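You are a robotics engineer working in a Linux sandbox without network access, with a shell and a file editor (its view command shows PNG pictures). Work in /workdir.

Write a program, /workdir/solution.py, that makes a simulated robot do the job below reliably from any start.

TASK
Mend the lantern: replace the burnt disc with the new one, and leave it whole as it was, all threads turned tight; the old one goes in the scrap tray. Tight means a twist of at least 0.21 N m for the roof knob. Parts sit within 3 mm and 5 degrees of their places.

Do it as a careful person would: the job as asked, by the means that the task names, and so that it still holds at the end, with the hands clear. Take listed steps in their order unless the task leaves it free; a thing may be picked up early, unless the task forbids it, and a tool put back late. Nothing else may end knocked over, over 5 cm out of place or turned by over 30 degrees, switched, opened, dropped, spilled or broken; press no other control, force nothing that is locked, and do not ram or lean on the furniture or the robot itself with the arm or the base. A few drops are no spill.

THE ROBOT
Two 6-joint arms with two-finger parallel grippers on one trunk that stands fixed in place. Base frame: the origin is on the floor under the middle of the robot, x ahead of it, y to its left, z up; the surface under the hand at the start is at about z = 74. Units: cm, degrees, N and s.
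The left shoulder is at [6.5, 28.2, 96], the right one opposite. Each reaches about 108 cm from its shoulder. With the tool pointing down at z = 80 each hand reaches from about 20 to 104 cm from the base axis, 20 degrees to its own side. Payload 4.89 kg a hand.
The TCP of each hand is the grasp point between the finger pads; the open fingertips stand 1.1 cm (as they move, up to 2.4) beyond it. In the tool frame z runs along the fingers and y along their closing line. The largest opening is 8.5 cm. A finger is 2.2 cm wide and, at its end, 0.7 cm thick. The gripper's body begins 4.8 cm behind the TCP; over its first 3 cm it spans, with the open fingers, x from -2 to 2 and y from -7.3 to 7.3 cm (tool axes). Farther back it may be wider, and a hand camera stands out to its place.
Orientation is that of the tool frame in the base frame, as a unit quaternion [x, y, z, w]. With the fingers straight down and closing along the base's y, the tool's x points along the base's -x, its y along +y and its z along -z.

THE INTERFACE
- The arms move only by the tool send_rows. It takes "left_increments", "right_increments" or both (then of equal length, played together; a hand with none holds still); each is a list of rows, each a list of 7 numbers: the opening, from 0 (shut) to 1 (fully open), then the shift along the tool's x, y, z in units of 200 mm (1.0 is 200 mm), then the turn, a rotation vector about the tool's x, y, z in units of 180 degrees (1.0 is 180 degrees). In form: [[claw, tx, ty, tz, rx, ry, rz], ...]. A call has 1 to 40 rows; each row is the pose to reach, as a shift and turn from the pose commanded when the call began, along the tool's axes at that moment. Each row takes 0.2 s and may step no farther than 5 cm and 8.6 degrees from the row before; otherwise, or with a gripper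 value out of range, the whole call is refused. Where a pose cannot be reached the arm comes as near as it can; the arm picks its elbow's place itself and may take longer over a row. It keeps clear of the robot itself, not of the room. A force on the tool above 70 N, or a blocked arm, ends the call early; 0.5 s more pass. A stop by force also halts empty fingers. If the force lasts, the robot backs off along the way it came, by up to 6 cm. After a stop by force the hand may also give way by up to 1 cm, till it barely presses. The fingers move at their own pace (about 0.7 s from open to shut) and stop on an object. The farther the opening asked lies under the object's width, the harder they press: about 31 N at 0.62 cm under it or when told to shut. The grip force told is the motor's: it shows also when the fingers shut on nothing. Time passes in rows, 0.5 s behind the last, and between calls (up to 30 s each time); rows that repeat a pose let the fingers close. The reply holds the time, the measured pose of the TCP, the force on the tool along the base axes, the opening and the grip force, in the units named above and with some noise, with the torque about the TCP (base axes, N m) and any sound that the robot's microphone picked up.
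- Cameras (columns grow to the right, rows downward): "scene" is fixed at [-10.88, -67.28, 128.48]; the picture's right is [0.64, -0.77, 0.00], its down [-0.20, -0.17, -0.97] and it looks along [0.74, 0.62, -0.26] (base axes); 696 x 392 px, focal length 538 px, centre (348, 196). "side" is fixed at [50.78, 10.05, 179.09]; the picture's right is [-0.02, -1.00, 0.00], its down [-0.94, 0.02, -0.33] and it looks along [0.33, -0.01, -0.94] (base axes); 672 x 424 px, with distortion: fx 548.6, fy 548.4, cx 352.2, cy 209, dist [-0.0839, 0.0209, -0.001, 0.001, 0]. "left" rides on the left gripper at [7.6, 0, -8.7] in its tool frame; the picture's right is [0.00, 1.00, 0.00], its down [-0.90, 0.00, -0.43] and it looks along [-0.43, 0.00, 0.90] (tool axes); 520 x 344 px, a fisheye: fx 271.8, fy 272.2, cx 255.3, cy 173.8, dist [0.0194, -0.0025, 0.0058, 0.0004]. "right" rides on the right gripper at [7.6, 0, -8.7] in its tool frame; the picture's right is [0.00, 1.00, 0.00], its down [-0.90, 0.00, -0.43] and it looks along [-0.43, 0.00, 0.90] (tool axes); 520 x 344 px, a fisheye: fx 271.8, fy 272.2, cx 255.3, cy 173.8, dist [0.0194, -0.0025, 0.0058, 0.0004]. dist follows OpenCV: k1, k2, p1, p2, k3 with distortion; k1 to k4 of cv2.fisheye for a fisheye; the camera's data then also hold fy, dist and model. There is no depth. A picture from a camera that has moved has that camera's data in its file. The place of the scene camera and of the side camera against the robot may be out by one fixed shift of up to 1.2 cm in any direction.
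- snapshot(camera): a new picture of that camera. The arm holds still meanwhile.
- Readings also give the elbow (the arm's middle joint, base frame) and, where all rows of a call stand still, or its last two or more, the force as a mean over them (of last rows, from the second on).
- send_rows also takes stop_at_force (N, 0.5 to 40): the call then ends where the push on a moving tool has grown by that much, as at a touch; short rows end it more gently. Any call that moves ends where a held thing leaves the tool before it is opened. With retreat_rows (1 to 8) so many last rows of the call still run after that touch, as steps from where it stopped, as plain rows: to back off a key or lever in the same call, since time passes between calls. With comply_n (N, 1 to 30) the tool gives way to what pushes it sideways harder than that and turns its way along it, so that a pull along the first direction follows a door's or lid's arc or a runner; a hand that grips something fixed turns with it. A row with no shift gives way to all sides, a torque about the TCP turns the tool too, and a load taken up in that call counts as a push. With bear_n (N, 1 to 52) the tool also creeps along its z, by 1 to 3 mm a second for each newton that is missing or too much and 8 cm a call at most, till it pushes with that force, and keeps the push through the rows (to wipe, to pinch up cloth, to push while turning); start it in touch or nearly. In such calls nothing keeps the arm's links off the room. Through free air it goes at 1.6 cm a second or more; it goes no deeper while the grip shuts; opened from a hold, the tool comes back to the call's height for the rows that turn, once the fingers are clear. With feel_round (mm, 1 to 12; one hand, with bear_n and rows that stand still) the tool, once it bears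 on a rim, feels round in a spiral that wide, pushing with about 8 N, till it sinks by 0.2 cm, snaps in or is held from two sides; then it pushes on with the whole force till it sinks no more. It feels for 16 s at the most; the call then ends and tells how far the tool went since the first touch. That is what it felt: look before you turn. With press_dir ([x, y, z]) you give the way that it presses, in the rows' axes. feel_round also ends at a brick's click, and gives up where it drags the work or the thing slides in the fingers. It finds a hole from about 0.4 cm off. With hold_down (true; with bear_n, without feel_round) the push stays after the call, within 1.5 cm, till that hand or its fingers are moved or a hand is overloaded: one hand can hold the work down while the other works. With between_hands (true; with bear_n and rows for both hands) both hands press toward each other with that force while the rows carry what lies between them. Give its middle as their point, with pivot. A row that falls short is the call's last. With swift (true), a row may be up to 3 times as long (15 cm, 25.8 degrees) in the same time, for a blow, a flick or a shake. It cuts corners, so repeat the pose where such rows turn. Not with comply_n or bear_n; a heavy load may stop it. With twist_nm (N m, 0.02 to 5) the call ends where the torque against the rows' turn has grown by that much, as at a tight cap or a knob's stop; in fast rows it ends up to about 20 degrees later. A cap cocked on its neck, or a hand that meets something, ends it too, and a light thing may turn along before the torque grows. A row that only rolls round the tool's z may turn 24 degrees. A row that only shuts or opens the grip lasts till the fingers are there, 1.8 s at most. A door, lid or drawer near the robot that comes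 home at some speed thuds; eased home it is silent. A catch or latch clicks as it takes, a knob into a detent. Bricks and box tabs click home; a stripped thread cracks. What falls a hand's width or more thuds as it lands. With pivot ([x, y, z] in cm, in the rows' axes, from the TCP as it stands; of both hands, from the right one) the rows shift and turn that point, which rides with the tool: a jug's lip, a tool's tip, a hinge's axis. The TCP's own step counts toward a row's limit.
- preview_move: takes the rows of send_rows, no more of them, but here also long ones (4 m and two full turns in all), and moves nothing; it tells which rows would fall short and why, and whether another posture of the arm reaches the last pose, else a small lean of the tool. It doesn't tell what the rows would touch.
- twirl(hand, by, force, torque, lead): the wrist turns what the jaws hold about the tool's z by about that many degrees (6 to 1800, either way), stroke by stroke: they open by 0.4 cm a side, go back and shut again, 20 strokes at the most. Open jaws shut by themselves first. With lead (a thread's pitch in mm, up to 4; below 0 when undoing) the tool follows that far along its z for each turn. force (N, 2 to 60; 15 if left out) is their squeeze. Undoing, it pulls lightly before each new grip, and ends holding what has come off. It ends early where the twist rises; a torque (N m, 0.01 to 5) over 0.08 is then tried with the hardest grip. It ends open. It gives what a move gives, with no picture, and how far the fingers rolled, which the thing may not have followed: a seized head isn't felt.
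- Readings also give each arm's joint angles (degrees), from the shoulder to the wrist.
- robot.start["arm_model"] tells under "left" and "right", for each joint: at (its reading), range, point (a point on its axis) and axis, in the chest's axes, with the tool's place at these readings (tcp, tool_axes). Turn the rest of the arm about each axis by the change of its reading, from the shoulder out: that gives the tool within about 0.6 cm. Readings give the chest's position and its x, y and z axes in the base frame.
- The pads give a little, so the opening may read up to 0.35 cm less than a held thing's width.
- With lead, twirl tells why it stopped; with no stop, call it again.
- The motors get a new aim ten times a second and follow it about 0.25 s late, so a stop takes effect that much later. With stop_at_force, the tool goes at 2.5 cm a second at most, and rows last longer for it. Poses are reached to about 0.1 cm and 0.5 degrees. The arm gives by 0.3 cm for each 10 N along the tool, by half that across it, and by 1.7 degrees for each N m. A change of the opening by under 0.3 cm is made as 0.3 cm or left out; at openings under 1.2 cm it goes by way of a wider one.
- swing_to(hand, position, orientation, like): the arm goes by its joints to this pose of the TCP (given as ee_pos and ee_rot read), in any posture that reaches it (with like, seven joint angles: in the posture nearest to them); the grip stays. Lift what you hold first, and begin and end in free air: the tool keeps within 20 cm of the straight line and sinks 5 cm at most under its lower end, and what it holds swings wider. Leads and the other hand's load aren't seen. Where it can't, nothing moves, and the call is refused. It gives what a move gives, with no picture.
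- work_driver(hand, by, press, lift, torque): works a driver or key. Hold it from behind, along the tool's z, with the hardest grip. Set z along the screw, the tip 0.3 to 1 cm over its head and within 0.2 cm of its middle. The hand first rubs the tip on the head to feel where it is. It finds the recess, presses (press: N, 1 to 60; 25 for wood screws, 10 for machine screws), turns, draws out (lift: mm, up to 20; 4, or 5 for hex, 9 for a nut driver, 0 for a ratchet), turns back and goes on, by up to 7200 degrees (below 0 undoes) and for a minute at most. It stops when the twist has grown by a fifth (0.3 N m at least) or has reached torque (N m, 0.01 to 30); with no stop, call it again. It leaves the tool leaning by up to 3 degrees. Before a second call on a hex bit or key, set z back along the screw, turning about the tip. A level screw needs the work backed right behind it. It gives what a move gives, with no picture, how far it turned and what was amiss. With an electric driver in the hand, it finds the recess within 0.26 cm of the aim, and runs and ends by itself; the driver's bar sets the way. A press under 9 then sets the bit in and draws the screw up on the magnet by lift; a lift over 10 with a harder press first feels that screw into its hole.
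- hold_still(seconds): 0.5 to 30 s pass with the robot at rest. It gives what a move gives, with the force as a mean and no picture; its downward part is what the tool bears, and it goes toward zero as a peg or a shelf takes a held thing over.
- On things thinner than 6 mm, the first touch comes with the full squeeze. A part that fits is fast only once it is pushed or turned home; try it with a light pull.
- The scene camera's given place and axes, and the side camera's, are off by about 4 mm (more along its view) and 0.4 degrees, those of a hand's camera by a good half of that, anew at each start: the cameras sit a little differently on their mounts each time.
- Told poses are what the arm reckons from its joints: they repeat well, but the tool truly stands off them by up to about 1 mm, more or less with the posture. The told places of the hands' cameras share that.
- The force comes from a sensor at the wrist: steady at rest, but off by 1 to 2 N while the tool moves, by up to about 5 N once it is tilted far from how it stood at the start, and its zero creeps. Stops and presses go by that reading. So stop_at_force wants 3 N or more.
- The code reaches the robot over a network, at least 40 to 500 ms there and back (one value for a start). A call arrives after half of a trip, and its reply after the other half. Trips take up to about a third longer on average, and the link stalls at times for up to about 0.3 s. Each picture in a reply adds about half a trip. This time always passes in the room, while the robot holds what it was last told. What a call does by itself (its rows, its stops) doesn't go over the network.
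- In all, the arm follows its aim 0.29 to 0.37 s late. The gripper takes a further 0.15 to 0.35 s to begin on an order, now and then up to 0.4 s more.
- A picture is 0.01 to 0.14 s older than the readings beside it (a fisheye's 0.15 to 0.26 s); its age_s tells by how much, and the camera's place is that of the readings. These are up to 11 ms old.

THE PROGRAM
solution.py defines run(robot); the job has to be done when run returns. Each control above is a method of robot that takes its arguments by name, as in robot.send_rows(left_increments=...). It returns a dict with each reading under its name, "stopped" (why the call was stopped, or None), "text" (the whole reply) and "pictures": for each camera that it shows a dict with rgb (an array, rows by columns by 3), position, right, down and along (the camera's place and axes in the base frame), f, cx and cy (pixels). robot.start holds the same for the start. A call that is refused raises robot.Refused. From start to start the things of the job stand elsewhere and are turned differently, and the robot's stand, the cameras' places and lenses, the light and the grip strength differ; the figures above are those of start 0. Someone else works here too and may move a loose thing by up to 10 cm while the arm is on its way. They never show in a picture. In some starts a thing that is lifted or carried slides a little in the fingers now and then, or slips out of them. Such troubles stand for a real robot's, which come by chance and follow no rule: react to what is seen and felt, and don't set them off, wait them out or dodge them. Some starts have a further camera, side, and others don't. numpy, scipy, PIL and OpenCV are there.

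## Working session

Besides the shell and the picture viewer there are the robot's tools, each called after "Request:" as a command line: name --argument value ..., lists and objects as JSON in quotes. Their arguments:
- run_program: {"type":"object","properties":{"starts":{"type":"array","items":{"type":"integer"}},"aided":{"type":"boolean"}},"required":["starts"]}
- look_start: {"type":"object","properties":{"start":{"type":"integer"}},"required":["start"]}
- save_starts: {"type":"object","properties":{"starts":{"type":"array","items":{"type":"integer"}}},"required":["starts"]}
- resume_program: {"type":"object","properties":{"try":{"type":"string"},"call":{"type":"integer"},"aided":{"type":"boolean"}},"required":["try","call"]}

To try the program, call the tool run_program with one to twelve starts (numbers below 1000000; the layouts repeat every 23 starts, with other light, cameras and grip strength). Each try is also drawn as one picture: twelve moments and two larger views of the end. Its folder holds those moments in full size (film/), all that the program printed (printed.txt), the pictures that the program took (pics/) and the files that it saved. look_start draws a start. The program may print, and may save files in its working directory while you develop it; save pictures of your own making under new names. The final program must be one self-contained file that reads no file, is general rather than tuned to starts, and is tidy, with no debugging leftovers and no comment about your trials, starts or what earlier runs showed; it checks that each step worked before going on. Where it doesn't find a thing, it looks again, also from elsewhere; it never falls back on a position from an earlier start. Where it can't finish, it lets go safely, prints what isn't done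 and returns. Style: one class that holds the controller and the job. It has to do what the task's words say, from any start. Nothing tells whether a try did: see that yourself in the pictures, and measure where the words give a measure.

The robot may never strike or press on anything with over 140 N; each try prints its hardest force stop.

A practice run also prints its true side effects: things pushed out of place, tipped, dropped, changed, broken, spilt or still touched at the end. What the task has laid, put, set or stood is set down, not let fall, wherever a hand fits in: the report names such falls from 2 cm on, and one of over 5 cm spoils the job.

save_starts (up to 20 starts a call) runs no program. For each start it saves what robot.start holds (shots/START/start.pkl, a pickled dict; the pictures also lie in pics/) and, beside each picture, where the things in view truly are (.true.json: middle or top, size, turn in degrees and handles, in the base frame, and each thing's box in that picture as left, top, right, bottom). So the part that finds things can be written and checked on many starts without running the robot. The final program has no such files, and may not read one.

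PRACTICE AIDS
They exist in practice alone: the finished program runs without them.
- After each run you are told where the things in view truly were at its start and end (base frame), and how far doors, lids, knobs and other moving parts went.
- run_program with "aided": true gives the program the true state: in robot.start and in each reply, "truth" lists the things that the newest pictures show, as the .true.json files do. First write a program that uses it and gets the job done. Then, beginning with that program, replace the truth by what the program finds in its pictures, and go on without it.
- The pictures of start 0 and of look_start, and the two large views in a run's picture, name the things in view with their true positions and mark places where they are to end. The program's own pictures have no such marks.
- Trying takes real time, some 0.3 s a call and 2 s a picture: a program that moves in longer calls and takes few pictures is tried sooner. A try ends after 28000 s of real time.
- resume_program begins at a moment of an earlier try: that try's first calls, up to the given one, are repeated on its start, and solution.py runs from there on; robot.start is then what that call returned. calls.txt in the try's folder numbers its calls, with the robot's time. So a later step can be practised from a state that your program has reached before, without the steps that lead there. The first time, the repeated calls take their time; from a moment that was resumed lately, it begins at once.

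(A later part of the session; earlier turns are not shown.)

Request:
run_program --starts '[2,3,5,7,8,9,10,11,12,13,14,15]' --aided true

```text
start 2: the program ran to its end; ended at 774 s after 290 calls; force stops 0; side effects: none; picture: runs/012_start2/film.png
truly, at the start (base frame, cm): new disc middle [68.4, 13.5, 74.9], turned -111.0 degrees; large louvre middle [86.0, 20.0, 81.1], turned -90.0 degrees; medium louvre middle [86.0, 20.0, 83.7], turned -90.0 degrees; small louvre middle [86.0, 20.0, 86.3], turned -90.0 degrees; lantern globe middle [86.0, 20.0, 83.0], turned -90.0 degrees; lantern roof middle [86.0, 20.0, 89.1], turned -90.0 degrees; roof knob middle [86.0, 20.0, 91.5], turned -90.0 degrees; burnt disc middle [86.0, 20.0, 78.9], turned -90.0 degrees; scrap tray top [91.0, -18.5, 74.4], turned -90.0 degrees
truly, at the end (base frame, cm): new disc middle [86.0, 20.0, 78.9], turned -119.0 degrees; large louvre middle [86.0, 20.0, 81.1], turned -89.0 degrees; medium louvre middle [86.1, 20.0, 83.7], turned -89.0 degrees; small louvre middle [86.0, 20.0, 86.3], turned -84.0 degrees; lantern globe middle [86.0, 20.0, 83.0], turned -88.0 degrees; lantern roof middle [86.0, 20.0, 89.1], turned -90.0 degrees; roof knob middle [86.0, 20.0, 91.5], turned -72.0 degrees; burnt disc middle [91.2, -18.9, 75.3], turned -90.0 degrees; scrap tray top [91.0, -18.5, 74.4], turned -90.0 degrees
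l(-310.00, -0.11) -> False at [86.04 19.95 93.07] F [-0.3, -0.4, -0.4] Tz 0.04 w 2.96
 264  692.6     roll(310.00) -> False at [86.02 19.93 93.09] F [0.4, -0.8, -0.9] Tz 0.01 w 4.6
      !265 send_rows stopped in row 16 (left hand): the torque grew by the amount asked; the commanded pose is now the measured one []
 265  697.2     roll(-310.00, -0.11) -> True at [86.03 19.93 93.02] F [0.7, -0.9, -0.1] Tz -0.18 w 2.96
      !266 twirl the twist at the wrist rose to the torque asked for ['fingers rolled: 7.0', 'strokes: 2', 'stopped: the twist at the wrist rose to the torque asked for']
 266  720.8   tighten() -> None at [86.04 19.96 93.  ] F [-0.1, -0.8, -0.8] Tz 0.0 w 4.48
 267  722.3   grip(4.80) -> 
 269  723.7   check_seat(knob) -> [-0.03  0.01  0.   -0.02 -0.15] TRUE [86.0, 20.0] foot 90.4 zc-h/2 90.40 yaw -72.0 tilt 0
 269  723.7 scrap(burnt disc) [left]
 271  728.7     grip(8.50) -> 
 272  728.7   locate_tray() -> [ 91.13 -18.8   74.  ] {'name': 'scrap tray', 'centre': [91.0, -18.5, 76.7], 'size': [18.0, 18.0, 5.5], 'yaw': -90.0, 'tilt': 0, 'foot_top_z': [74.0, 79.5], 'n': 272}
 272  728.7   fetch(right, burnt disc, 0) [left]
 272  728.7     find(burnt disc) [left]
                  search burnt disc near [65.96 -3.95 74.  ] -> [65.85 -3.94 74.19] [0.88] (0.5s)
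 274  731.0     find(burnt disc) -> [65.85 -3.94 74.  ] mounted False TRUE [65.9, -3.9] foot 74.0 zc-h/2 74.00 yaw -90.0 tilt 0
 275  736.5     take(burnt disc, yaw30/lean0) [right]
 277  742.5       grip(4.40) -> 
                  search burnt disc near [65.85 -3.94 74.  ] -> [65.85 -3.91 74.18] [0.96] (0.0s)
 279  747.0       probe([65.85 -3.91 76.83], 6) -> False at [65.83 -3.92 76.83] F [0.3, -0.3, -0.6] Tz 0.01 w 4.44
 280  748.5       grip(0) ->  at [65.83 -3.93 76.83] F [0.5, -0.6, -0.3] Tz 0.01 w 2.52
 281  751.7       probe([65.85 -3.91 79.83], 15) -> False at [65.9  -3.93 79.82] F [0.0, -0.5, -2.4] Tz -0.01 w 2.52
 283  755.6   align([ 91.13 -18.8   81.7 ], yaw30/lean0) -> foot [ 91.14 -18.86  81.94] d_offset [-0.04 -0.   -0.18] up [-0.15 -0.06] TRUE [91.2, -18.9] foot 81.7 zc-h/2 81.80 yaw -90.0 tilt 0
 284  762.8     probe([ 91.09 -18.83  75.85], 4) -> True at [ 91.14 -18.82  77.22] F [0.0, 0.0, 0.6] Tz -0.01 w 2.52
 284  762.8   lower([ 91.13 -18.8   74.4 ]) -> 0.17 at [ 91.14 -18.82  77.22] F [0.0, 0.0, 0.6] Tz -0.01 w 2.52
 285  764.1   grip(4.20) -> 
 288  769.5   grip(8.50) -> 
              search burnt disc near [ 91.13 -18.8   74.4 ] -> [ 91.11 -18.85  74.39] [0.98] (0.0s)

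start 3: the program ran to its end; ended at 803 s after 328 calls; force stops 0; side effects: none; picture: runs/012_start3/film.png
truly, at the start (base frame, cm): new disc middle [73.3, 5.8, 74.9], turned -76.0 degrees; large louvre middle [86.0, 20.0, 81.1], turned -90.0 degrees; medium louvre middle [86.0, 20.0, 83.7], turned -90.0 degrees; lantern globe middle [86.0, 20.0, 83.0], turned -90.0 degrees; lantern roof middle [86.0, 20.0, 89.1], turned -90.0 degrees; roof knob middle [86.0, 20.0, 91.5], turned -90.0 degrees; burnt disc middle [86.0, 20.0, 78.9], turned -90.0 degrees; scrap tray top [91.0, -18.5, 74.4], turned -90.0 degrees
truly, at the end (base frame, cm): new disc middle [86.0, 20.0, 78.9], turned -75.0 degrees; large louvre middle [86.0, 20.0, 81.1], turned -90.0 degrees; medium louvre middle [86.0, 20.0, 83.7], turned -90.0 degrees; small louvre middle [86.0, 20.0, 86.3], turned -88.0 degrees; lantern globe middle [85.9, 20.0, 83.0], turned -86.0 degrees; lantern roof middle [86.0, 20.0, 89.1], turned -90.0 degrees; roof knob middle [86.0, 20.0, 91.5], turned -89.0 degrees; burnt disc middle [91.3, -18.7, 75.3], turned -89.0 degrees; scrap tray top [91.0, -18.5, 74.4], turned -90.0 degrees
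.9   grip(8.49) -> 
 291  738.0 scrap(burnt disc) [left]
 293  745.7     grip(8.50) -> 
 294  745.7   locate_tray() -> [ 91.09 -18.75  74.  ] {'name': 'scrap tray', 'centre': [91.0, -18.5, 76.7], 'size': [18.0, 18.0, 5.5], 'yaw': -90.0, 'tilt': 0, 'foot_top_z': [74.0, 79.5], 'n': 294}
 294  745.7   fetch(right, burnt disc, 0) [left]
 294  745.7     find(burnt disc) [left]
                  search burnt disc near [ 91.15 -18.82  74.  ] -> [ 91.4  -18.95  74.13] [0.96] (0.6s)
 296  747.1     find(burnt disc) -> [ 91.4  -18.95  74.  ] mounted False TRUE [91.3, -18.7] foot 74.4 zc-h/2 74.40 yaw -89.0 tilt 0
 297  753.5     take(burnt disc, yaw30/lean0) [right]
 299  760.0       grip(4.40) -> 
                  search burnt disc near [ 91.4  -18.95  74.  ] -> None  (0.0s)
the burnt disc is no longer where it was seen; trying again
 300  760.0 recover() [right]
 301  760.9   grip(4.41) -> 
 302  762.0 scrap(burnt disc) [right]
 304  766.5     grip(8.50) -> 
 305  766.5   locate_tray() -> [ 91.02 -18.44  74.  ] {'name': 'scrap tray', 'centre': [91.0, -18.5, 76.7], 'size': [18.0, 18.0, 5.5], 'yaw': -90.0, 'tilt': 0, 'foot_top_z': [74.0, 79.5], 'n': 305}
 305  766.5   fetch(right, burnt disc, 0) [right]
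 305  766.5     find(burnt disc) [right]
                  search burnt disc near [ 91.4  -18.95  74.  ] -> None  (0.6s)
                  search burnt disc near [ 84. -20.  74.] -> None  (0.5s)
                  search burnt disc near [ 80. -45.  74.] -> None  (0.5s)
                  search burnt disc near [ 62. -22.  74.] -> None  (0.5s)
                  search burnt disc near [88. 12. 74.] -> None  (0.5s)
                  search burnt disc near [70. 14. 74.] -> None  (0.4s)
                  search burnt disc near [84. 50. 74.] -> None  (0.4s)
                  search burnt disc near [66. 48. 74.] -> None  (0.4s)
                  search burnt disc near [86. 72. 74.] -> None  (0.5s)
                  search burnt disc near [62. 75. 74.] -> None  (0.4s)
the burnt disc was not found; trying again
 326  800.0 recover() [left]
 327  801.4   grip(8.49) -> 
Traceback (most recent call last):
  File "solution.py", line 923, in run
    job.run()
    ~~~~~~~^^
  File "solution.py", line 840, in run
    self.attempt(*step)
    ~~~~~~~~~~~~^^^^^^^
  File "solution.py", line 910, in _att
    return _attempt(job, step, *parts)
  File "solution.py", line 829, in attempt
    raise RuntimeError("the step failed again and again")
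RuntimeError: the step failed again and again

start 5: the program ran to its end; ended at 364 s after 123 calls; force stops 0; side effects: none; picture: runs/012_start5/film.png
truly, at the start (base frame, cm): new disc middle [90.8, -1.2, 74.9], turned 136.0 degrees; large louvre middle [86.0, 15.0, 81.1], turned -90.0 degrees; medium louvre middle [86.0, 15.0, 83.7], turned -90.0 degrees; lantern globe middle [86.0, 15.0, 83.0], turned -90.0 degrees; lantern roof middle [86.0, 15.0, 89.1], turned -90.0 degrees; roof knob middle [86.0, 15.0, 91.5], turned -90.0 degrees; burnt disc middle [86.0, 15.0, 78.9], turned -90.0 degrees; scrap tray top [91.0, -23.5, 74.4], turned -90.0 degrees
truly, at the end (base frame, cm): new disc middle [90.8, -1.2, 74.9], turned 136.0 degrees; large louvre middle [94.1, 49.0, 75.3], turned -90.0 degrees; medium louvre middle [60.1, 47.0, 75.3], turned -90.0 degrees; small louvre middle [86.1, 37.0, 75.3], turned -89.0 degrees; lantern globe middle [70.3, 22.7, 78.7], turned -89.0 degrees; lantern roof middle [76.0, 53.0, 75.3], turned -90.0 degrees; roof knob middle [76.0, 39.0, 75.1], turned 148.0 degrees; burnt disc middle [86.0, 15.0, 78.9], turned -90.0 degrees; scrap tray top [91.0, -23.5, 74.4], turned -90.0 degrees; lantern leaflet middle [115.9, -1.2, 87.3], turned -79.0 degrees; scrap tray middle [91.0, -23.5, 76.7], turned -90.0 degrees
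     grip(0) ->  at [85.29 15.17 83.64] F [-0.2, -0.1, -1.8] Tz 0.04 w 2.37
  98  292.6     probe([85.27 15.16 97.52], 15) -> False at [85.3  15.16 97.52] F [-0.1, -0.5, -2.8] Tz 0.05 w 2.37
  98  292.6   park([76.01 39.04 74.  ]) [left]
 100  297.5     align([94.  49.  76.5], yaw-10/lean28) -> foot [93.87 49.02 76.4 ] d_offset [ 0.08  0.   -0.04] up [0.14 0.04] TRUE [93.9, 49.0] foot 76.4 zc-h/2 76.40 yaw -90.0 tilt 0
 101  301.1       probe([93.35 49.11 76.62], 4) -> True at [93.38 49.12 77.82] F [-0.4, -0.2, -0.8] Tz 0.04 w 2.37
 101  301.1     lower([94. 49. 74.]) -> 0.00 at [93.38 49.12 77.82] F [-0.4, -0.2, -0.8] Tz 0.04 w 2.37
 102  302.6     grip(4.00) -> 
 103  304.3 remove(burnt disc) [left]
 103  304.3   take(burnt disc, yaw-10/lean37) [left]
 105  309.7     grip(4.40) -> 
 106  318.4     probe([85.02 15.2  81.01], 6) -> True at [85.02 15.22 81.89] F [-0.3, 0.0, -1.9] Tz 0.03 w 4.35
the fingers met something over the burnt disc; trying again
 106  318.4 recover() [left]
 107  319.4   grip(4.35) -> 
 108  320.7 remove(burnt disc) [left]
 108  320.7   take(burnt disc, yaw-10/lean37) [left]
 110  324.1     grip(4.40) -> 
 111  332.8     probe([85.02 15.2  81.01], 6) -> True at [84.99 15.18 81.94] F [-0.2, -0.4, -1.9] Tz 0.08 w 4.35
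the fingers met something over the burnt disc; trying again
 111  332.8 recover() [left]
 112  333.9   grip(4.35) -> 
 113  335.2 remove(burnt disc) [left]
 113  335.2   take(burnt disc, yaw-10/lean37) [left]
 115  338.6     grip(4.40) -> 
 116  347.2     probe([85.02 15.2  81.01], 6) -> True at [84.99 15.23 81.92] F [-0.2, -0.1, -2.3] Tz 0.05 w 4.35
the fingers met something over the burnt disc; trying again
 116  347.2 recover() [left]
 117  348.3   grip(4.35) -> 
 118  349.6 remove(burnt disc) [left]
 118  349.6   take(burnt disc, yaw-10/lean37) [left]
 120  353.0     grip(4.40) -> 
 121  361.6     probe([85.02 15.2  81.01], 6) -> True at [84.98 15.18 81.89] F [-0.2, -0.4, -1.5] Tz 0.07 w 4.35
the fingers met something over the burnt disc; trying again
 121  361.6 recover() [left]
 122  362.8   grip(4.35) -> 
Traceback (most recent call last):
  File "solution.py", line 923, in run
    job.run()
    ~~~~~~~^^
  File "solution.py", line 840, in run
    self.attempt(*step)
    ~~~~~~~~~~~~^^^^^^^
  File "solution.py", line 910, in _att
    return _attempt(job, step, *parts)
  File "solution.py", line 829, in attempt
    raise RuntimeError("the step failed again and again")
RuntimeError: the step failed again and again

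start 7: the program ran to its end; ended at 811 s after 261 calls; force stops 0; side effects: none; picture: runs/012_start7/film.png
truly, at the start (base frame, cm): new disc middle [76.6, 0.3, 74.9], turned -86.0 degrees; large louvre middle [86.0, 20.0, 81.1], turned -90.0 degrees; medium louvre middle [86.0, 20.0, 83.7], turned -90.0 degrees; lantern globe middle [86.0, 20.0, 83.0], turned -90.0 degrees; lantern roof middle [86.0, 20.0, 89.1], turned -90.0 degrees; roof knob middle [86.0, 20.0, 91.5], turned -90.0 degrees; burnt disc middle [86.0, 20.0, 78.9], turned -90.0 degrees; scrap tray top [91.0, -18.5, 74.4], turned -90.0 degrees
truly, at the end (base frame, cm): new disc middle [86.0, 19.9, 78.9], turned -73.0 degrees; large louvre middle [86.1, 20.0, 81.1], turned -89.0 degrees; medium louvre middle [86.0, 19.9, 83.7], turned -89.0 degrees; small louvre middle [86.0, 20.0, 86.3], turned -89.0 degrees; lantern globe middle [86.2, 20.0, 83.0], turned -87.0 degrees; lantern roof middle [86.0, 20.1, 89.1], turned -90.0 degrees; roof knob middle [86.0, 20.0, 91.5], turned -106.0 degrees; burnt disc middle [91.3, -18.6, 75.3], turned -89.0 degrees; scrap tray top [91.0, -18.5, 74.4], turned -90.0 degrees
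roll(-310.00, -0.11) -> False at [86.09 20.06 93.07] F [-0.3, 0.5, 0.7] Tz 0.0 w 2.96
 235  720.2     roll(310.00) -> False at [86.13 20.04 93.08] F [0.0, 0.9, 0.3] Tz -0.03 w 4.59
      !236 send_rows stopped in row 16 (left hand): the torque grew by the amount asked; the commanded pose is now the measured one []
 236  725.8     roll(-310.00, -0.11) -> True at [86.08 20.05 92.94] F [-0.3, -0.3, 0.8] Tz -0.14 w 2.96
      !237 twirl the twist at the wrist rose to the torque asked for ['fingers rolled: 8.0', 'strokes: 2', 'stopped: the twist at the wrist rose to the torque asked for']
 237  749.1   tighten() -> None at [86.07 20.04 92.92] F [0.3, 0.5, 0.7] Tz -0.04 w 4.48
 238  750.9   grip(4.80) -> 
 240  752.6   check_seat(knob) -> [-0.03  0.01  0.08  0.41 -0.23] TRUE [86.0, 20.0] foot 90.4 zc-h/2 90.40 yaw -106.0 tilt 0
 240  752.6 scrap(burnt disc) [left]
 242  758.6     grip(8.50) -> 
 243  758.6   locate_tray() -> [ 91.23 -18.58  74.  ] {'name': 'scrap tray', 'centre': [91.0, -18.5, 76.7], 'size': [18.0, 18.0, 5.5], 'yaw': -90.0, 'tilt': 0, 'foot_top_z': [74.0, 79.5], 'n': 243}
 243  758.6   fetch(right, burnt disc, 0) [left]
 243  758.6     find(burnt disc) [left]
                  search burnt disc near [60.04 -4.96 74.  ] -> [59.95 -4.9  74.09] [0.97] (0.6s)
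 245  762.2     find(burnt disc) -> [59.95 -4.9  74.  ] mounted False TRUE [59.9, -5.0] foot 74.0 zc-h/2 74.00 yaw -90.0 tilt 0
 246  768.4     take(burnt disc, yaw30/lean0) [right]
 248  774.8       grip(4.40) -> 
                  search burnt disc near [59.95 -4.9  74.  ] -> [59.95 -4.99 73.83] [0.91] (0.0s)
 250  780.2       probe([59.95 -4.99 76.83], 6) -> False at [59.94 -5.02 76.86] F [-1.0, -0.2, 1.4] Tz 0.01 w 4.44
 251  782.7       grip(0) ->  at [59.94 -5.02 76.86] F [-1.5, -0.6, 1.2] Tz 0.01 w 2.48
 252  786.1       probe([59.95 -4.99 79.83], 15) -> False at [59.87 -5.02 79.83] F [-0.1, -0.3, -1.2] Tz 0.0 w 2.48
 254  790.3   align([ 91.23 -18.58  81.7 ], yaw30/lean0) -> foot [ 91.23 -18.55  81.46] d_offset [-0.03  0.    0.17] up [0.38 0.07] TRUE [91.2, -18.6] foot 81.6 zc-h/2 81.60 yaw -89.0 tilt 0
 255  798.3     probe([ 91.21 -18.6   76.2 ], 4) -> True at [ 91.28 -18.6   77.27] F [-0.4, -0.6, 1.7] Tz 0.02 w 2.48
 255  798.3   lower([ 91.23 -18.58  74.4 ]) -> -0.13 at [ 91.28 -18.6   77.27] F [-0.4, -0.6, 1.7] Tz 0.02 w 2.48
 256  799.9   grip(4.20) -> 
 259  806.2   grip(8.50) -> 
              search burnt disc near [ 91.23 -18.58  74.4 ] -> [ 91.27 -18.69  74.25] [0.98] (0.0s)

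start 8: the program ran to its end; ended at 729 s after 257 calls; force stops 0; side effects: none; picture: runs/012_start8/film.png
truly, at the start (base frame, cm): new disc middle [67.0, 2.7, 74.9], turned -151.0 degrees; large louvre middle [86.0, 15.0, 81.1], turned -90.0 degrees; medium louvre middle [86.0, 15.0, 83.7], turned -90.0 degrees; lantern globe middle [86.0, 15.0, 83.0], turned -90.0 degrees; lantern roof middle [86.0, 15.0, 89.1], turned -90.0 degrees; roof knob middle [86.0, 15.0, 91.5], turned -90.0 degrees; burnt disc middle [86.0, 15.0, 78.9], turned -90.0 degrees; scrap tray top [91.0, -23.5, 74.4], turned -90.0 degrees
truly, at the end (base frame, cm): new disc middle [86.1, 15.0, 78.9], turned -151.0 degrees; large louvre middle [86.0, 15.0, 81.1], turned -76.0 degrees; medium louvre middle [86.1, 15.0, 83.7], turned -87.0 degrees; small louvre middle [86.0, 15.0, 86.3], turned -76.0 degrees; lantern globe middle [86.1, 15.0, 83.0], turned -88.0 degrees; lantern roof middle [86.0, 15.0, 89.1], turned -90.0 degrees; roof knob middle [86.0, 15.0, 91.5], turned -76.0 degrees; burnt disc middle [91.5, -23.3, 75.3], turned -85.0 degrees; scrap tray top [91.0, -23.5, 74.4], turned -90.0 degrees
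 at [86.04 14.95 93.09] F [-0.1, 0.3, 0.0] Tz 0.01 w 2.96
 231  646.7     roll(310.00) -> False at [86.04 14.94 93.09] F [-0.4, 1.4, -0.1] Tz 0.0 w 4.6
      !232 send_rows stopped in row 16 (left hand): the torque grew by the amount asked; the commanded pose is now the measured one []
 232  651.0     roll(-310.00, -0.11) -> True at [86.03 14.94 92.98] F [-0.8, 1.4, 0.4] Tz -0.19 w 2.96
      !233 twirl the twist at the wrist rose to the torque asked for ['fingers rolled: 8.0', 'strokes: 2', 'stopped: the twist at the wrist rose to the torque asked for']
 233  674.1   tighten() -> None at [86.01 14.91 92.97] F [-0.8, 1.0, 0.4] Tz -0.02 w 4.49
 234  675.7   grip(4.80) -> 
 236  677.1   check_seat(knob) -> [ 0.01  0.01 -0.02  0.29 -0.44] TRUE [86.0, 15.0] foot 90.4 zc-h/2 90.40 yaw -76.0 tilt 0
 236  677.1 scrap(burnt disc) [left]
 238  682.3     grip(8.50) -> 
 239  682.3   locate_tray() -> [ 91.05 -23.67  74.  ] {'name': 'scrap tray', 'centre': [91.0, -23.5, 76.7], 'size': [18.0, 18.0, 5.5], 'yaw': -90.0, 'tilt': 0, 'foot_top_z': [74.0, 79.5], 'n': 239}
 239  682.3   fetch(right, burnt disc, 0) [left]
 239  682.3     find(burnt disc) [left]
                  search burnt disc near [ 60.02 -12.95  74.  ] -> [ 60.13 -12.96  74.06] [0.97] (0.5s)
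 241  685.0     find(burnt disc) -> [ 60.13 -12.96  74.  ] mounted False TRUE [60.2, -12.9] foot 74.0 zc-h/2 74.00 yaw -90.0 tilt 0
 242  690.9     take(burnt disc, yaw28/lean0) [right]
 244  696.5       grip(4.40) -> 
                  search burnt disc near [ 60.13 -12.96  74.  ] -> [ 59.44 -12.99  74.21] [0.63] (0.0s)
 246  701.2       probe([ 59.44 -12.99  76.83], 6) -> False at [ 59.37 -13.01  76.82] F [0.1, -0.5, 0.5] Tz 0.03 w 4.39
 247  703.3       grip(0) ->  at [ 59.37 -13.02  76.81] F [0.4, -0.5, 0.3] Tz 0.02 w 2.41
 248  706.5       probe([ 59.44 -12.99  79.83], 15) -> False at [ 59.42 -13.02  79.84] F [0.2, -0.6, -1.1] Tz 0.0 w 2.41
 250  710.5   align([ 91.05 -23.67  81.7 ], yaw28/lean0) -> foot [ 91.33 -23.57  81.26] d_offset [-0.32 -0.    0.41] up [-2.03  3.74] TRUE [91.7, -23.2] foot 81.7 zc-h/2 81.70 yaw -85.0 tilt 0
 251  717.9     probe([ 90.77 -23.82  76.44], 4) -> True at [ 90.82 -23.79  77.18] F [-0.1, -0.4, 0.5] Tz 0.01 w 2.41
 251  717.9   lower([ 91.05 -23.67  74.4 ]) -> -0.46 at [ 90.82 -23.79  77.18] F [-0.1, -0.4, 0.5] Tz 0.01 w 2.41
 252  719.3   grip(4.20) -> 
 255  724.9   grip(8.50) -> 
              search burnt disc near [ 91.05 -23.67  74.4 ] -> [ 90.76 -23.38  74.62] [0.98] (0.0s)

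start 9: the program ran to its end; ended at 797 s after 279 calls; force stops 0; side effects: none; picture: runs/012_start9/film.png
truly, at the start (base frame, cm): new disc middle [84.8, 10.2, 74.9], turned -108.0 degrees; large louvre middle [86.0, 30.0, 81.1], turned -90.0 degrees; medium louvre middle [86.0, 30.0, 83.7], turned -90.0 degrees; lantern globe middle [86.0, 30.0, 83.0], turned -90.0 degrees; lantern roof middle [86.0, 30.0, 89.1], turned -90.0 degrees; roof knob middle [86.0, 30.0, 91.5], turned -90.0 degrees; burnt disc middle [86.0, 30.0, 78.9], turned -90.0 degrees; scrap tray top [91.0, -8.5, 74.4], turned -90.0 degrees
truly, at the end (base frame, cm): new disc middle [86.0, 30.0, 78.9], turned -111.0 degrees; large louvre middle [86.1, 30.0, 81.1], turned -91.0 degrees; medium louvre middle [86.1, 30.0, 83.7], turned -90.0 degrees; lantern globe middle [86.1, 30.0, 83.0], turned -90.0 degrees; lantern roof middle [86.0, 30.0, 89.1], turned -95.0 degrees; roof knob middle [86.0, 30.0, 91.5], turned -66.0 degrees; burnt disc middle [91.5, -8.4, 75.3], turned -89.0 degrees; scrap tray top [91.0, -8.5, 74.4], turned -90.0 degrees
0.01 w 4.61
 252  717.8     roll(-310.00, -0.11) -> False at [85.93 29.94 93.03] F [0.9, -2.8, 0.0] Tz 0.04 w 2.96
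 253  722.2     roll(310.00) -> False at [85.99 30.04 93.06] F [-0.1, -0.4, -0.5] Tz 0.01 w 4.61
      !254 send_rows stopped in row 16 (left hand): the torque grew by the amount asked; the commanded pose is now the measured one []
 254  726.5     roll(-310.00, -0.11) -> True at [85.99 29.94 93.01] F [1.3, -0.3, -1.3] Tz -0.22 w 2.96
      !255 twirl the twist at the wrist rose to the torque asked for ['fingers rolled: 0.0', 'strokes: 2', 'stopped: the twist at the wrist rose to the torque asked for']
 255  739.5   tighten() -> None at [85.97 29.95 93.  ] F [0.1, 0.0, -0.5] Tz -0.01 w 4.48
 256  741.2   grip(4.80) -> 
 258  742.7   check_seat(knob) -> [-0.05 -0.04 -0.03 -0.4   0.05] TRUE [86.0, 30.0] foot 90.4 zc-h/2 90.40 yaw -66.0 tilt 0
 258  742.7 scrap(burnt disc) [left]
 260  748.6     grip(8.50) -> 
 261  748.6   locate_tray() -> [91.18 -8.54 74.  ] {'name': 'scrap tray', 'centre': [91.0, -8.5, 76.7], 'size': [18.0, 18.0, 5.5], 'yaw': -90.0, 'tilt': 0, 'foot_top_z': [74.0, 79.5], 'n': 261}
 261  748.6   fetch(right, burnt disc, 8) [left]
 261  748.6     find(burnt disc) [left]
                  search burnt disc near [66.01  0.02 74.  ] -> [65.94  0.   74.11] [0.92] (0.5s)
 263  751.1     find(burnt disc) -> [65.94  0.   74.  ] mounted False TRUE [66.0, 0.1] foot 74.0 zc-h/2 74.00 yaw -90.0 tilt 0
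 264  756.5     take(burnt disc, yaw35/lean8) [right]
 266  763.1       grip(4.40) -> 
                  search burnt disc near [65.94  0.   74.  ] -> [65.69 -0.19 74.35] [0.9] (0.0s)
 268  768.1       probe([65.52 -0.3  76.96], 6) -> False at [65.6  -0.27 77.02] F [-0.3, -0.4, 0.7] Tz 0.0 w 4.4
 269  770.0       grip(0) ->  at [65.58 -0.26 77.02] F [0.2, -0.2, 0.7] Tz -0.01 w 2.56
 270  773.3       probe([65.52 -0.3  79.96], 15) -> False at [65.56 -0.24 80.02] F [-0.5, 0.2, -1.5] Tz -0.02 w 2.56
 272  777.2   align([91.18 -8.54 81.7 ], yaw35/lean8) -> foot [91.18 -8.55 82.07] d_offset [-0.01 -0.   -0.33] up [-0.08  0.06] TRUE [91.5, -8.4] foot 81.7 zc-h/2 81.70 yaw -89.0 tilt 0
 273  784.9     probe([91.04 -8.65 75.83], 4) -> True at [91.08 -8.63 77.38] F [-0.8, 0.0, 0.8] Tz -0.02 w 2.56
 273  784.9   lower([91.18 -8.54 74.4 ]) -> 0.35 at [91.08 -8.63 77.38] F [-0.8, 0.0, 0.8] Tz -0.02 w 2.56
 274  786.4   grip(4.20) -> 
 277  792.2   grip(8.50) -> 
              search burnt disc near [91.18 -8.54 74.4 ] -> [91.15 -8.61 74.54] [0.98] (0.0s)

start 10: the program ran to its end; ended at 734 s after 261 calls; force stops 0; side effects: none; picture: runs/012_start10/film.png
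truly, at the start (base frame, cm): new disc middle [79.6, 4.3, 74.9], turned -13.0 degrees; large louvre middle [86.0, 20.0, 81.1], turned -90.0 degrees; medium louvre middle [86.0, 20.0, 83.7], turned -90.0 degrees; lantern globe middle [86.0, 20.0, 83.0], turned -90.0 degrees; lantern roof middle [86.0, 20.0, 89.1], turned -90.0 degrees; roof knob middle [86.0, 20.0, 91.5], turned -90.0 degrees; burnt disc middle [86.0, 20.0, 78.9], turned -90.0 degrees; scrap tray top [91.0, -18.5, 74.4], turned -90.0 degrees
truly, at the end (base frame, cm): new disc middle [86.1, 19.9, 78.9], turned -73.0 degrees; large louvre middle [86.1, 20.0, 81.1], turned -89.0 degrees; medium louvre middle [86.0, 20.0, 83.7], turned -89.0 degrees; small louvre middle [86.1, 20.0, 86.3], turned -90.0 degrees; lantern globe middle [86.0, 20.0, 83.0], turned -86.0 degrees; lantern roof middle [86.0, 20.0, 89.1], turned -90.0 degrees; roof knob middle [86.0, 20.0, 91.5], turned -93.0 degrees; burnt disc middle [91.4, -18.5, 75.3], turned -89.0 degrees; scrap tray top [91.0, -18.5, 74.4], turned -90.0 degrees
roll(-310.00, -0.11) -> False at [86.01 20.   93.12] F [-0.2, -0.4, 2.7] Tz 0.07 w 2.96
 235  650.9     roll(310.00) -> False at [86.05 20.04 93.04] F [-0.5, -0.1, -0.4] Tz 0.04 w 4.6
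      !236 send_rows stopped in row 16 (left hand): the torque grew by the amount asked; the commanded pose is now the measured one []
 236  655.4     roll(-310.00, -0.11) -> True at [86.01 20.   92.96] F [-0.9, -0.2, 0.5] Tz -0.07 w 2.96
      !237 twirl the twist at the wrist rose to the torque asked for ['fingers rolled: 8.0', 'strokes: 2', 'stopped: the twist at the wrist rose to the torque asked for']
 237  678.6   tighten() -> None at [86.02 19.99 93.01] F [-1.1, 0.1, -0.3] Tz 0.04 w 4.48
 238  680.3   grip(4.80) -> 
 240  681.7   check_seat(knob) -> [-0.01 -0.02  0.01  0.05 -0.03] TRUE [86.0, 20.0] foot 90.4 zc-h/2 90.40 yaw -93.0 tilt 0
 240  681.7 scrap(burnt disc) [left]
 242  686.7     grip(8.50) -> 
 243  686.7   locate_tray() -> [ 91.14 -18.59  74.  ] {'name': 'scrap tray', 'centre': [91.0, -18.5, 76.7], 'size': [18.0, 18.0, 5.5], 'yaw': -90.0, 'tilt': 0, 'foot_top_z': [74.0, 79.5], 'n': 243}
 243  686.7   fetch(right, burnt disc, 0) [left]
 243  686.7     find(burnt disc) [left]
                  search burnt disc near [63.04 -0.95 74.  ] -> [63.04 -0.96 74.06] [0.95] (0.5s)
 245  689.4     find(burnt disc) -> [63.04 -0.96 74.  ] mounted False TRUE [63.0, -1.0] foot 74.0 zc-h/2 74.00 yaw -90.0 tilt 0
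 246  694.5     take(burnt disc, yaw30/lean0) [right]
 248  700.7       grip(4.40) -> 
                  search burnt disc near [63.04 -0.96 74.  ] -> [62.9  -1.24 74.17] [0.94] (0.0s)
 250  705.5       probe([62.9  -1.24 76.83], 6) -> False at [62.97 -1.21 76.77] F [-0.2, -0.1, 1.0] Tz 0.02 w 4.41
 251  707.8       grip(0) ->  at [62.97 -1.21 76.77] F [0.1, -0.2, 0.6] Tz 0.01 w 2.51
 252  711.0       probe([62.9  -1.24 79.83], 15) -> False at [62.97 -1.27 79.8 ] F [0.0, -0.5, -1.2] Tz 0.0 w 2.51
 254  715.0   align([ 91.14 -18.59  81.7 ], yaw30/lean0) -> foot [ 91.14 -18.69  81.83] d_offset [ 0.06  0.   -0.24] up [0.43 0.02] TRUE [91.3, -18.6] foot 81.6 zc-h/2 81.70 yaw -90.0 tilt 0
 255  722.4     probe([ 91.19 -18.56  75.79], 4) -> True at [ 91.21 -18.58  77.18] F [-0.8, 0.1, 1.0] Tz -0.02 w 2.47
 255  722.4   lower([ 91.14 -18.59  74.4 ]) -> 0.19 at [ 91.21 -18.58  77.18] F [-0.8, 0.1, 1.0] Tz -0.02 w 2.47
 256  723.7   grip(4.20) -> 
 259  730.0   grip(8.50) -> 
              search burnt disc near [ 91.14 -18.59  74.4 ] -> [ 91.06 -18.81  74.43] [0.98] (0.0s)

start 11: the program ran to its end; ended at 756 s after 288 calls; force stops 0; side effects: none; picture: runs/012_start11/film.png
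truly, at the start (base frame, cm): new disc middle [64.6, 2.2, 74.9], turned 174.0 degrees; large louvre middle [86.0, 10.0, 81.1], turned -90.0 degrees; medium louvre middle [86.0, 10.0, 83.7], turned -90.0 degrees; lantern globe middle [86.0, 10.0, 83.0], turned -90.0 degrees; lantern roof middle [86.0, 10.0, 89.1], turned -90.0 degrees; roof knob middle [86.0, 10.0, 91.5], turned -90.0 degrees; burnt disc middle [86.0, 10.0, 78.9], turned -90.0 degrees; scrap tray top [91.0, -28.5, 74.4], turned -90.0 degrees
truly, at the end (base frame, cm): new disc middle [86.0, 10.0, 78.9], turned 177.0 degrees; large louvre middle [86.0, 10.0, 81.1], turned -75.0 degrees; medium louvre middle [86.0, 10.0, 83.7], turned -75.0 degrees; small louvre middle [86.0, 9.9, 86.3], turned -72.0 degrees; lantern globe middle [86.0, 10.0, 83.0], turned -91.0 degrees; lantern roof middle [86.0, 9.9, 89.1], turned -89.0 degrees; roof knob middle [86.0, 10.0, 91.5], turned -79.0 degrees; burnt disc middle [91.1, -28.5, 75.3], turned -88.0 degrees; scrap tray top [91.0, -28.5, 74.4], turned -90.0 degrees
2  683.2     roll(-310.00, -0.11) -> False at [86.04 10.07 93.09] F [3.9, 2.2, 0.2] Tz 0.05 w 2.96
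 263  687.7     roll(310.00) -> False at [85.99  9.97 93.11] F [0.5, -0.1, 0.3] Tz 0.03 w 4.61
      !264 send_rows stopped in row 16 (left hand): the torque grew by the amount asked; the commanded pose is now the measured one []
 264  693.1     roll(-310.00, -0.11) -> True at [86.07 10.09 92.99] F [0.6, 0.6, 0.4] Tz -0.12 w 2.96
      !265 twirl the twist at the wrist rose to the torque asked for ['fingers rolled: 0.0', 'strokes: 2', 'stopped: the twist at the wrist rose to the torque asked for']
 265  706.1   tighten() -> None at [86.09 10.08 92.95] F [0.6, 0.2, 0.0] Tz 0.02 w 4.48
 266  707.6   grip(4.80) -> 
 268  708.9   check_seat(knob) -> [ 0.    0.01 -0.01 -0.1   0.38] TRUE [86.0, 10.0] foot 90.4 zc-h/2 90.40 yaw -79.0 tilt 0
 268  708.9 scrap(burnt disc) [left]
 271  718.1   locate_tray() -> [ 90.81 -28.68  74.  ] {'name': 'scrap tray', 'centre': [91.0, -28.5, 76.7], 'size': [18.0, 18.0, 5.5], 'yaw': -90.0, 'tilt': 0, 'foot_top_z': [74.0, 79.5], 'n': 271}
 271  718.1   fetch(right, burnt disc, 0) [right]
 271  718.1     find(burnt disc) [right]
                  search burnt disc near [ 70.07 -13.97  74.  ] -> [ 69.65 -14.22  74.24] [0.89] (0.6s)
 273  720.8     find(burnt disc) -> [ 69.65 -14.22  74.  ] mounted False TRUE [70.0, -14.0] foot 74.0 zc-h/2 74.00 yaw -80.0 tilt 0
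 273  720.8     take(burnt disc, yaw25/lean0) [right]
 275  726.2       grip(4.40) -> 
                  search burnt disc near [ 69.65 -14.22  74.  ] -> [ 69.68 -14.22  74.22] [0.93] (0.0s)
 277  730.7       probe([ 69.68 -14.22  76.83], 6) -> False at [ 69.61 -14.18  76.84] F [0.4, 0.8, 0.9] Tz 0.0 w 4.4
 278  732.2       grip(0) ->  at [ 69.61 -14.18  76.85] F [0.5, 0.9, 0.9] Tz 0.01 w 2.53
 279  735.3       probe([ 69.68 -14.22  79.83], 15) -> False at [ 69.67 -14.16  79.89] F [0.2, 0.8, -1.4] Tz 0.0 w 2.53
 281  739.0   align([ 90.81 -28.68  81.7 ], yaw25/lean0) -> foot [ 90.77 -28.66  81.91] d_offset [ 0.02  0.   -0.19] up [ 0.45 -0.08] TRUE [91.1, -28.5] foot 81.6 zc-h/2 81.70 yaw -89.0 tilt 0
 282  746.1     probe([ 90.83 -28.67  75.84], 4) -> True at [ 90.83 -28.64  77.29] F [-0.6, 1.0, 0.2] Tz 0.01 w 2.4
 282  746.1   lower([ 90.81 -28.68  74.4 ]) -> 0.25 at [ 90.83 -28.64  77.29] F [-0.6, 1.0, 0.2] Tz 0.01 w 2.4
 283  747.4   grip(4.20) -> 
 286  752.7   grip(8.50) -> 
              search burnt disc near [ 90.81 -28.68  74.4 ] -> [ 90.85 -28.65  74.49] [0.96] (0.0s)

start 12: the program ran to its end; ended at 763 s after 277 calls; force stops 0; side effects: none; picture: runs/012_start12/film.png
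truly, at the start (base frame, cm): new disc middle [73.1, 1.8, 74.9], turned 71.0 degrees; large louvre middle [86.0, 20.0, 81.1], turned -90.0 degrees; medium louvre middle [86.0, 20.0, 83.7], turned -90.0 degrees; lantern globe middle [86.0, 20.0, 83.0], turned -90.0 degrees; lantern roof middle [86.0, 20.0, 89.1], turned -90.0 degrees; roof knob middle [86.0, 20.0, 91.5], turned -90.0 degrees; burnt disc middle [86.0, 20.0, 78.9], turned -90.0 degrees; scrap tray top [91.0, -18.5, 74.4], turned -90.0 degrees
truly, at the end (base frame, cm): new disc middle [86.1, 20.0, 78.9], turned 61.0 degrees; large louvre middle [85.9, 20.0, 81.1], turned -87.0 degrees; medium louvre middle [85.9, 20.0, 83.7], turned -84.0 degrees; small louvre middle [86.1, 20.0, 86.3], turned -75.0 degrees; lantern globe middle [86.0, 19.9, 83.0], turned -87.0 degrees; lantern roof middle [86.0, 20.0, 89.1], turned -89.0 degrees; roof knob middle [86.0, 20.0, 91.5], turned -74.0 degrees; burnt disc middle [91.1, -18.7, 75.3], turned -89.0 degrees; scrap tray top [91.0, -18.5, 74.4], turned -90.0 degrees
10.00, -0.11) -> False at [86.03 19.96 92.97] F [-0.4, -0.4, 0.8] Tz -0.02 w 2.96
 251  681.9     roll(310.00) -> False at [86.02 19.94 92.94] F [0.2, -0.5, 0.3] Tz 0.0 w 4.55
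      !252 send_rows stopped in row 16 (left hand): the torque grew by the amount asked; the commanded pose is now the measured one []
 252  686.4     roll(-310.00, -0.11) -> True at [86.03 19.95 92.87] F [0.6, -0.4, 1.0] Tz -0.15 w 2.96
      !253 twirl the twist at the wrist rose to the torque asked for ['fingers rolled: 8.0', 'strokes: 2', 'stopped: the twist at the wrist rose to the torque asked for']
 253  708.0   tighten() -> None at [86.05 19.96 92.88] F [0.5, -0.7, 0.4] Tz -0.01 w 4.47
 254  709.6   grip(4.80) -> 
 256  711.0   check_seat(knob) -> [-0.05 -0.01  0.08  0.21 -0.01] TRUE [86.0, 20.0] foot 90.4 zc-h/2 90.40 yaw -74.0 tilt 0
 256  711.0 scrap(burnt disc) [left]
 258  716.2     grip(8.50) -> 
 259  716.2   locate_tray() -> [ 91.06 -18.64  74.  ] {'name': 'scrap tray', 'centre': [91.0, -18.5, 76.7], 'size': [18.0, 18.0, 5.5], 'yaw': -90.0, 'tilt': 0, 'foot_top_z': [74.0, 79.5], 'n': 259}
 259  716.2   fetch(right, burnt disc, 0) [left]
 259  716.2     find(burnt disc) [left]
                  search burnt disc near [58.95 -9.01 74.  ] -> [58.84 -8.96 74.09] [0.96] (0.6s)
 261  719.1     find(burnt disc) -> [58.84 -8.96 74.  ] mounted False TRUE [59.0, -9.0] foot 74.0 zc-h/2 74.00 yaw -90.0 tilt 0
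 262  725.0     take(burnt disc, yaw30/lean0) [right]
 264  730.8       grip(4.40) -> 
                  search burnt disc near [58.84 -8.96 74.  ] -> [58.94 -8.84 74.31] [0.94] (0.0s)
 266  735.4       probe([58.94 -8.84 76.83], 6) -> False at [58.89 -8.9  76.81] F [-0.2, -0.4, 0.1] Tz -0.02 w 4.41
 267  737.4       grip(0) ->  at [58.89 -8.9  76.81] F [-0.5, -0.3, 0.4] Tz -0.02 w 2.49
 268  740.6       probe([58.94 -8.84 79.83], 15) -> False at [58.9  -8.9  79.84] F [0.0, -0.3, -1.6] Tz -0.04 w 2.49
 270  744.6   align([ 91.06 -18.64  81.7 ], yaw30/lean0) -> foot [ 91.06 -18.59  82.06] d_offset [-0.09 -0.   -0.29] up [-0.3   0.64] TRUE [91.1, -18.7] foot 81.7 zc-h/2 81.70 yaw -89.0 tilt 0
 271  752.1     probe([ 90.98 -18.68  75.74], 4) -> True at [ 91.07 -18.63  77.21] F [-0.6, -0.1, 1.6] Tz -0.03 w 2.49
 271  752.1   lower([ 91.06 -18.64  74.4 ]) -> 0.27 at [ 91.07 -18.63  77.21] F [-0.6, -0.1, 1.6] Tz -0.03 w 2.49
 272  753.5   grip(4.20) -> 
 275  759.0   grip(8.50) -> 
              search burnt disc near [ 91.06 -18.64  74.4 ] -> [ 91.15 -18.74  74.54] [0.98] (0.0s)

start 13: the program ran to its end; ended at 725 s after 257 calls; force stops 0; side effects: none; picture: runs/012_start13/film.png
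truly, at the start (base frame, cm): new disc middle [89.0, 6.1, 74.9], turned -144.0 degrees; large louvre middle [86.0, 25.0, 81.1], turned -90.0 degrees; medium louvre middle [86.0, 25.0, 83.7], turned -90.0 degrees; lantern globe middle [86.0, 25.0, 83.0], turned -90.0 degrees; lantern roof middle [86.0, 25.0, 89.1], turned -90.0 degrees; roof knob middle [86.0, 25.0, 91.5], turned -90.0 degrees; burnt disc middle [86.0, 25.0, 78.9], turned -90.0 degrees; scrap tray top [91.0, -13.5, 74.4], turned -90.0 degrees
truly, at the end (base frame, cm): new disc middle [86.1, 25.0, 78.9], turned -159.0 degrees; large louvre middle [86.1, 25.0, 81.1], turned -85.0 degrees; medium louvre middle [86.1, 25.0, 83.7], turned -89.0 degrees; small louvre middle [86.1, 25.0, 86.3], turned -90.0 degrees; lantern globe middle [86.0, 25.1, 83.0], turned -89.0 degrees; lantern roof middle [86.0, 25.0, 89.1], turned -90.0 degrees; roof knob middle [86.0, 25.0, 91.5], turned -70.0 degrees; burnt disc middle [91.6, -13.4, 75.3], turned -89.0 degrees; scrap tray top [91.0, -13.5, 74.4], turned -90.0 degrees
    roll(-310.00, -0.11) -> False at [86.03 25.02 93.16] F [0.8, 2.7, 0.4] Tz 0.01 w 2.94
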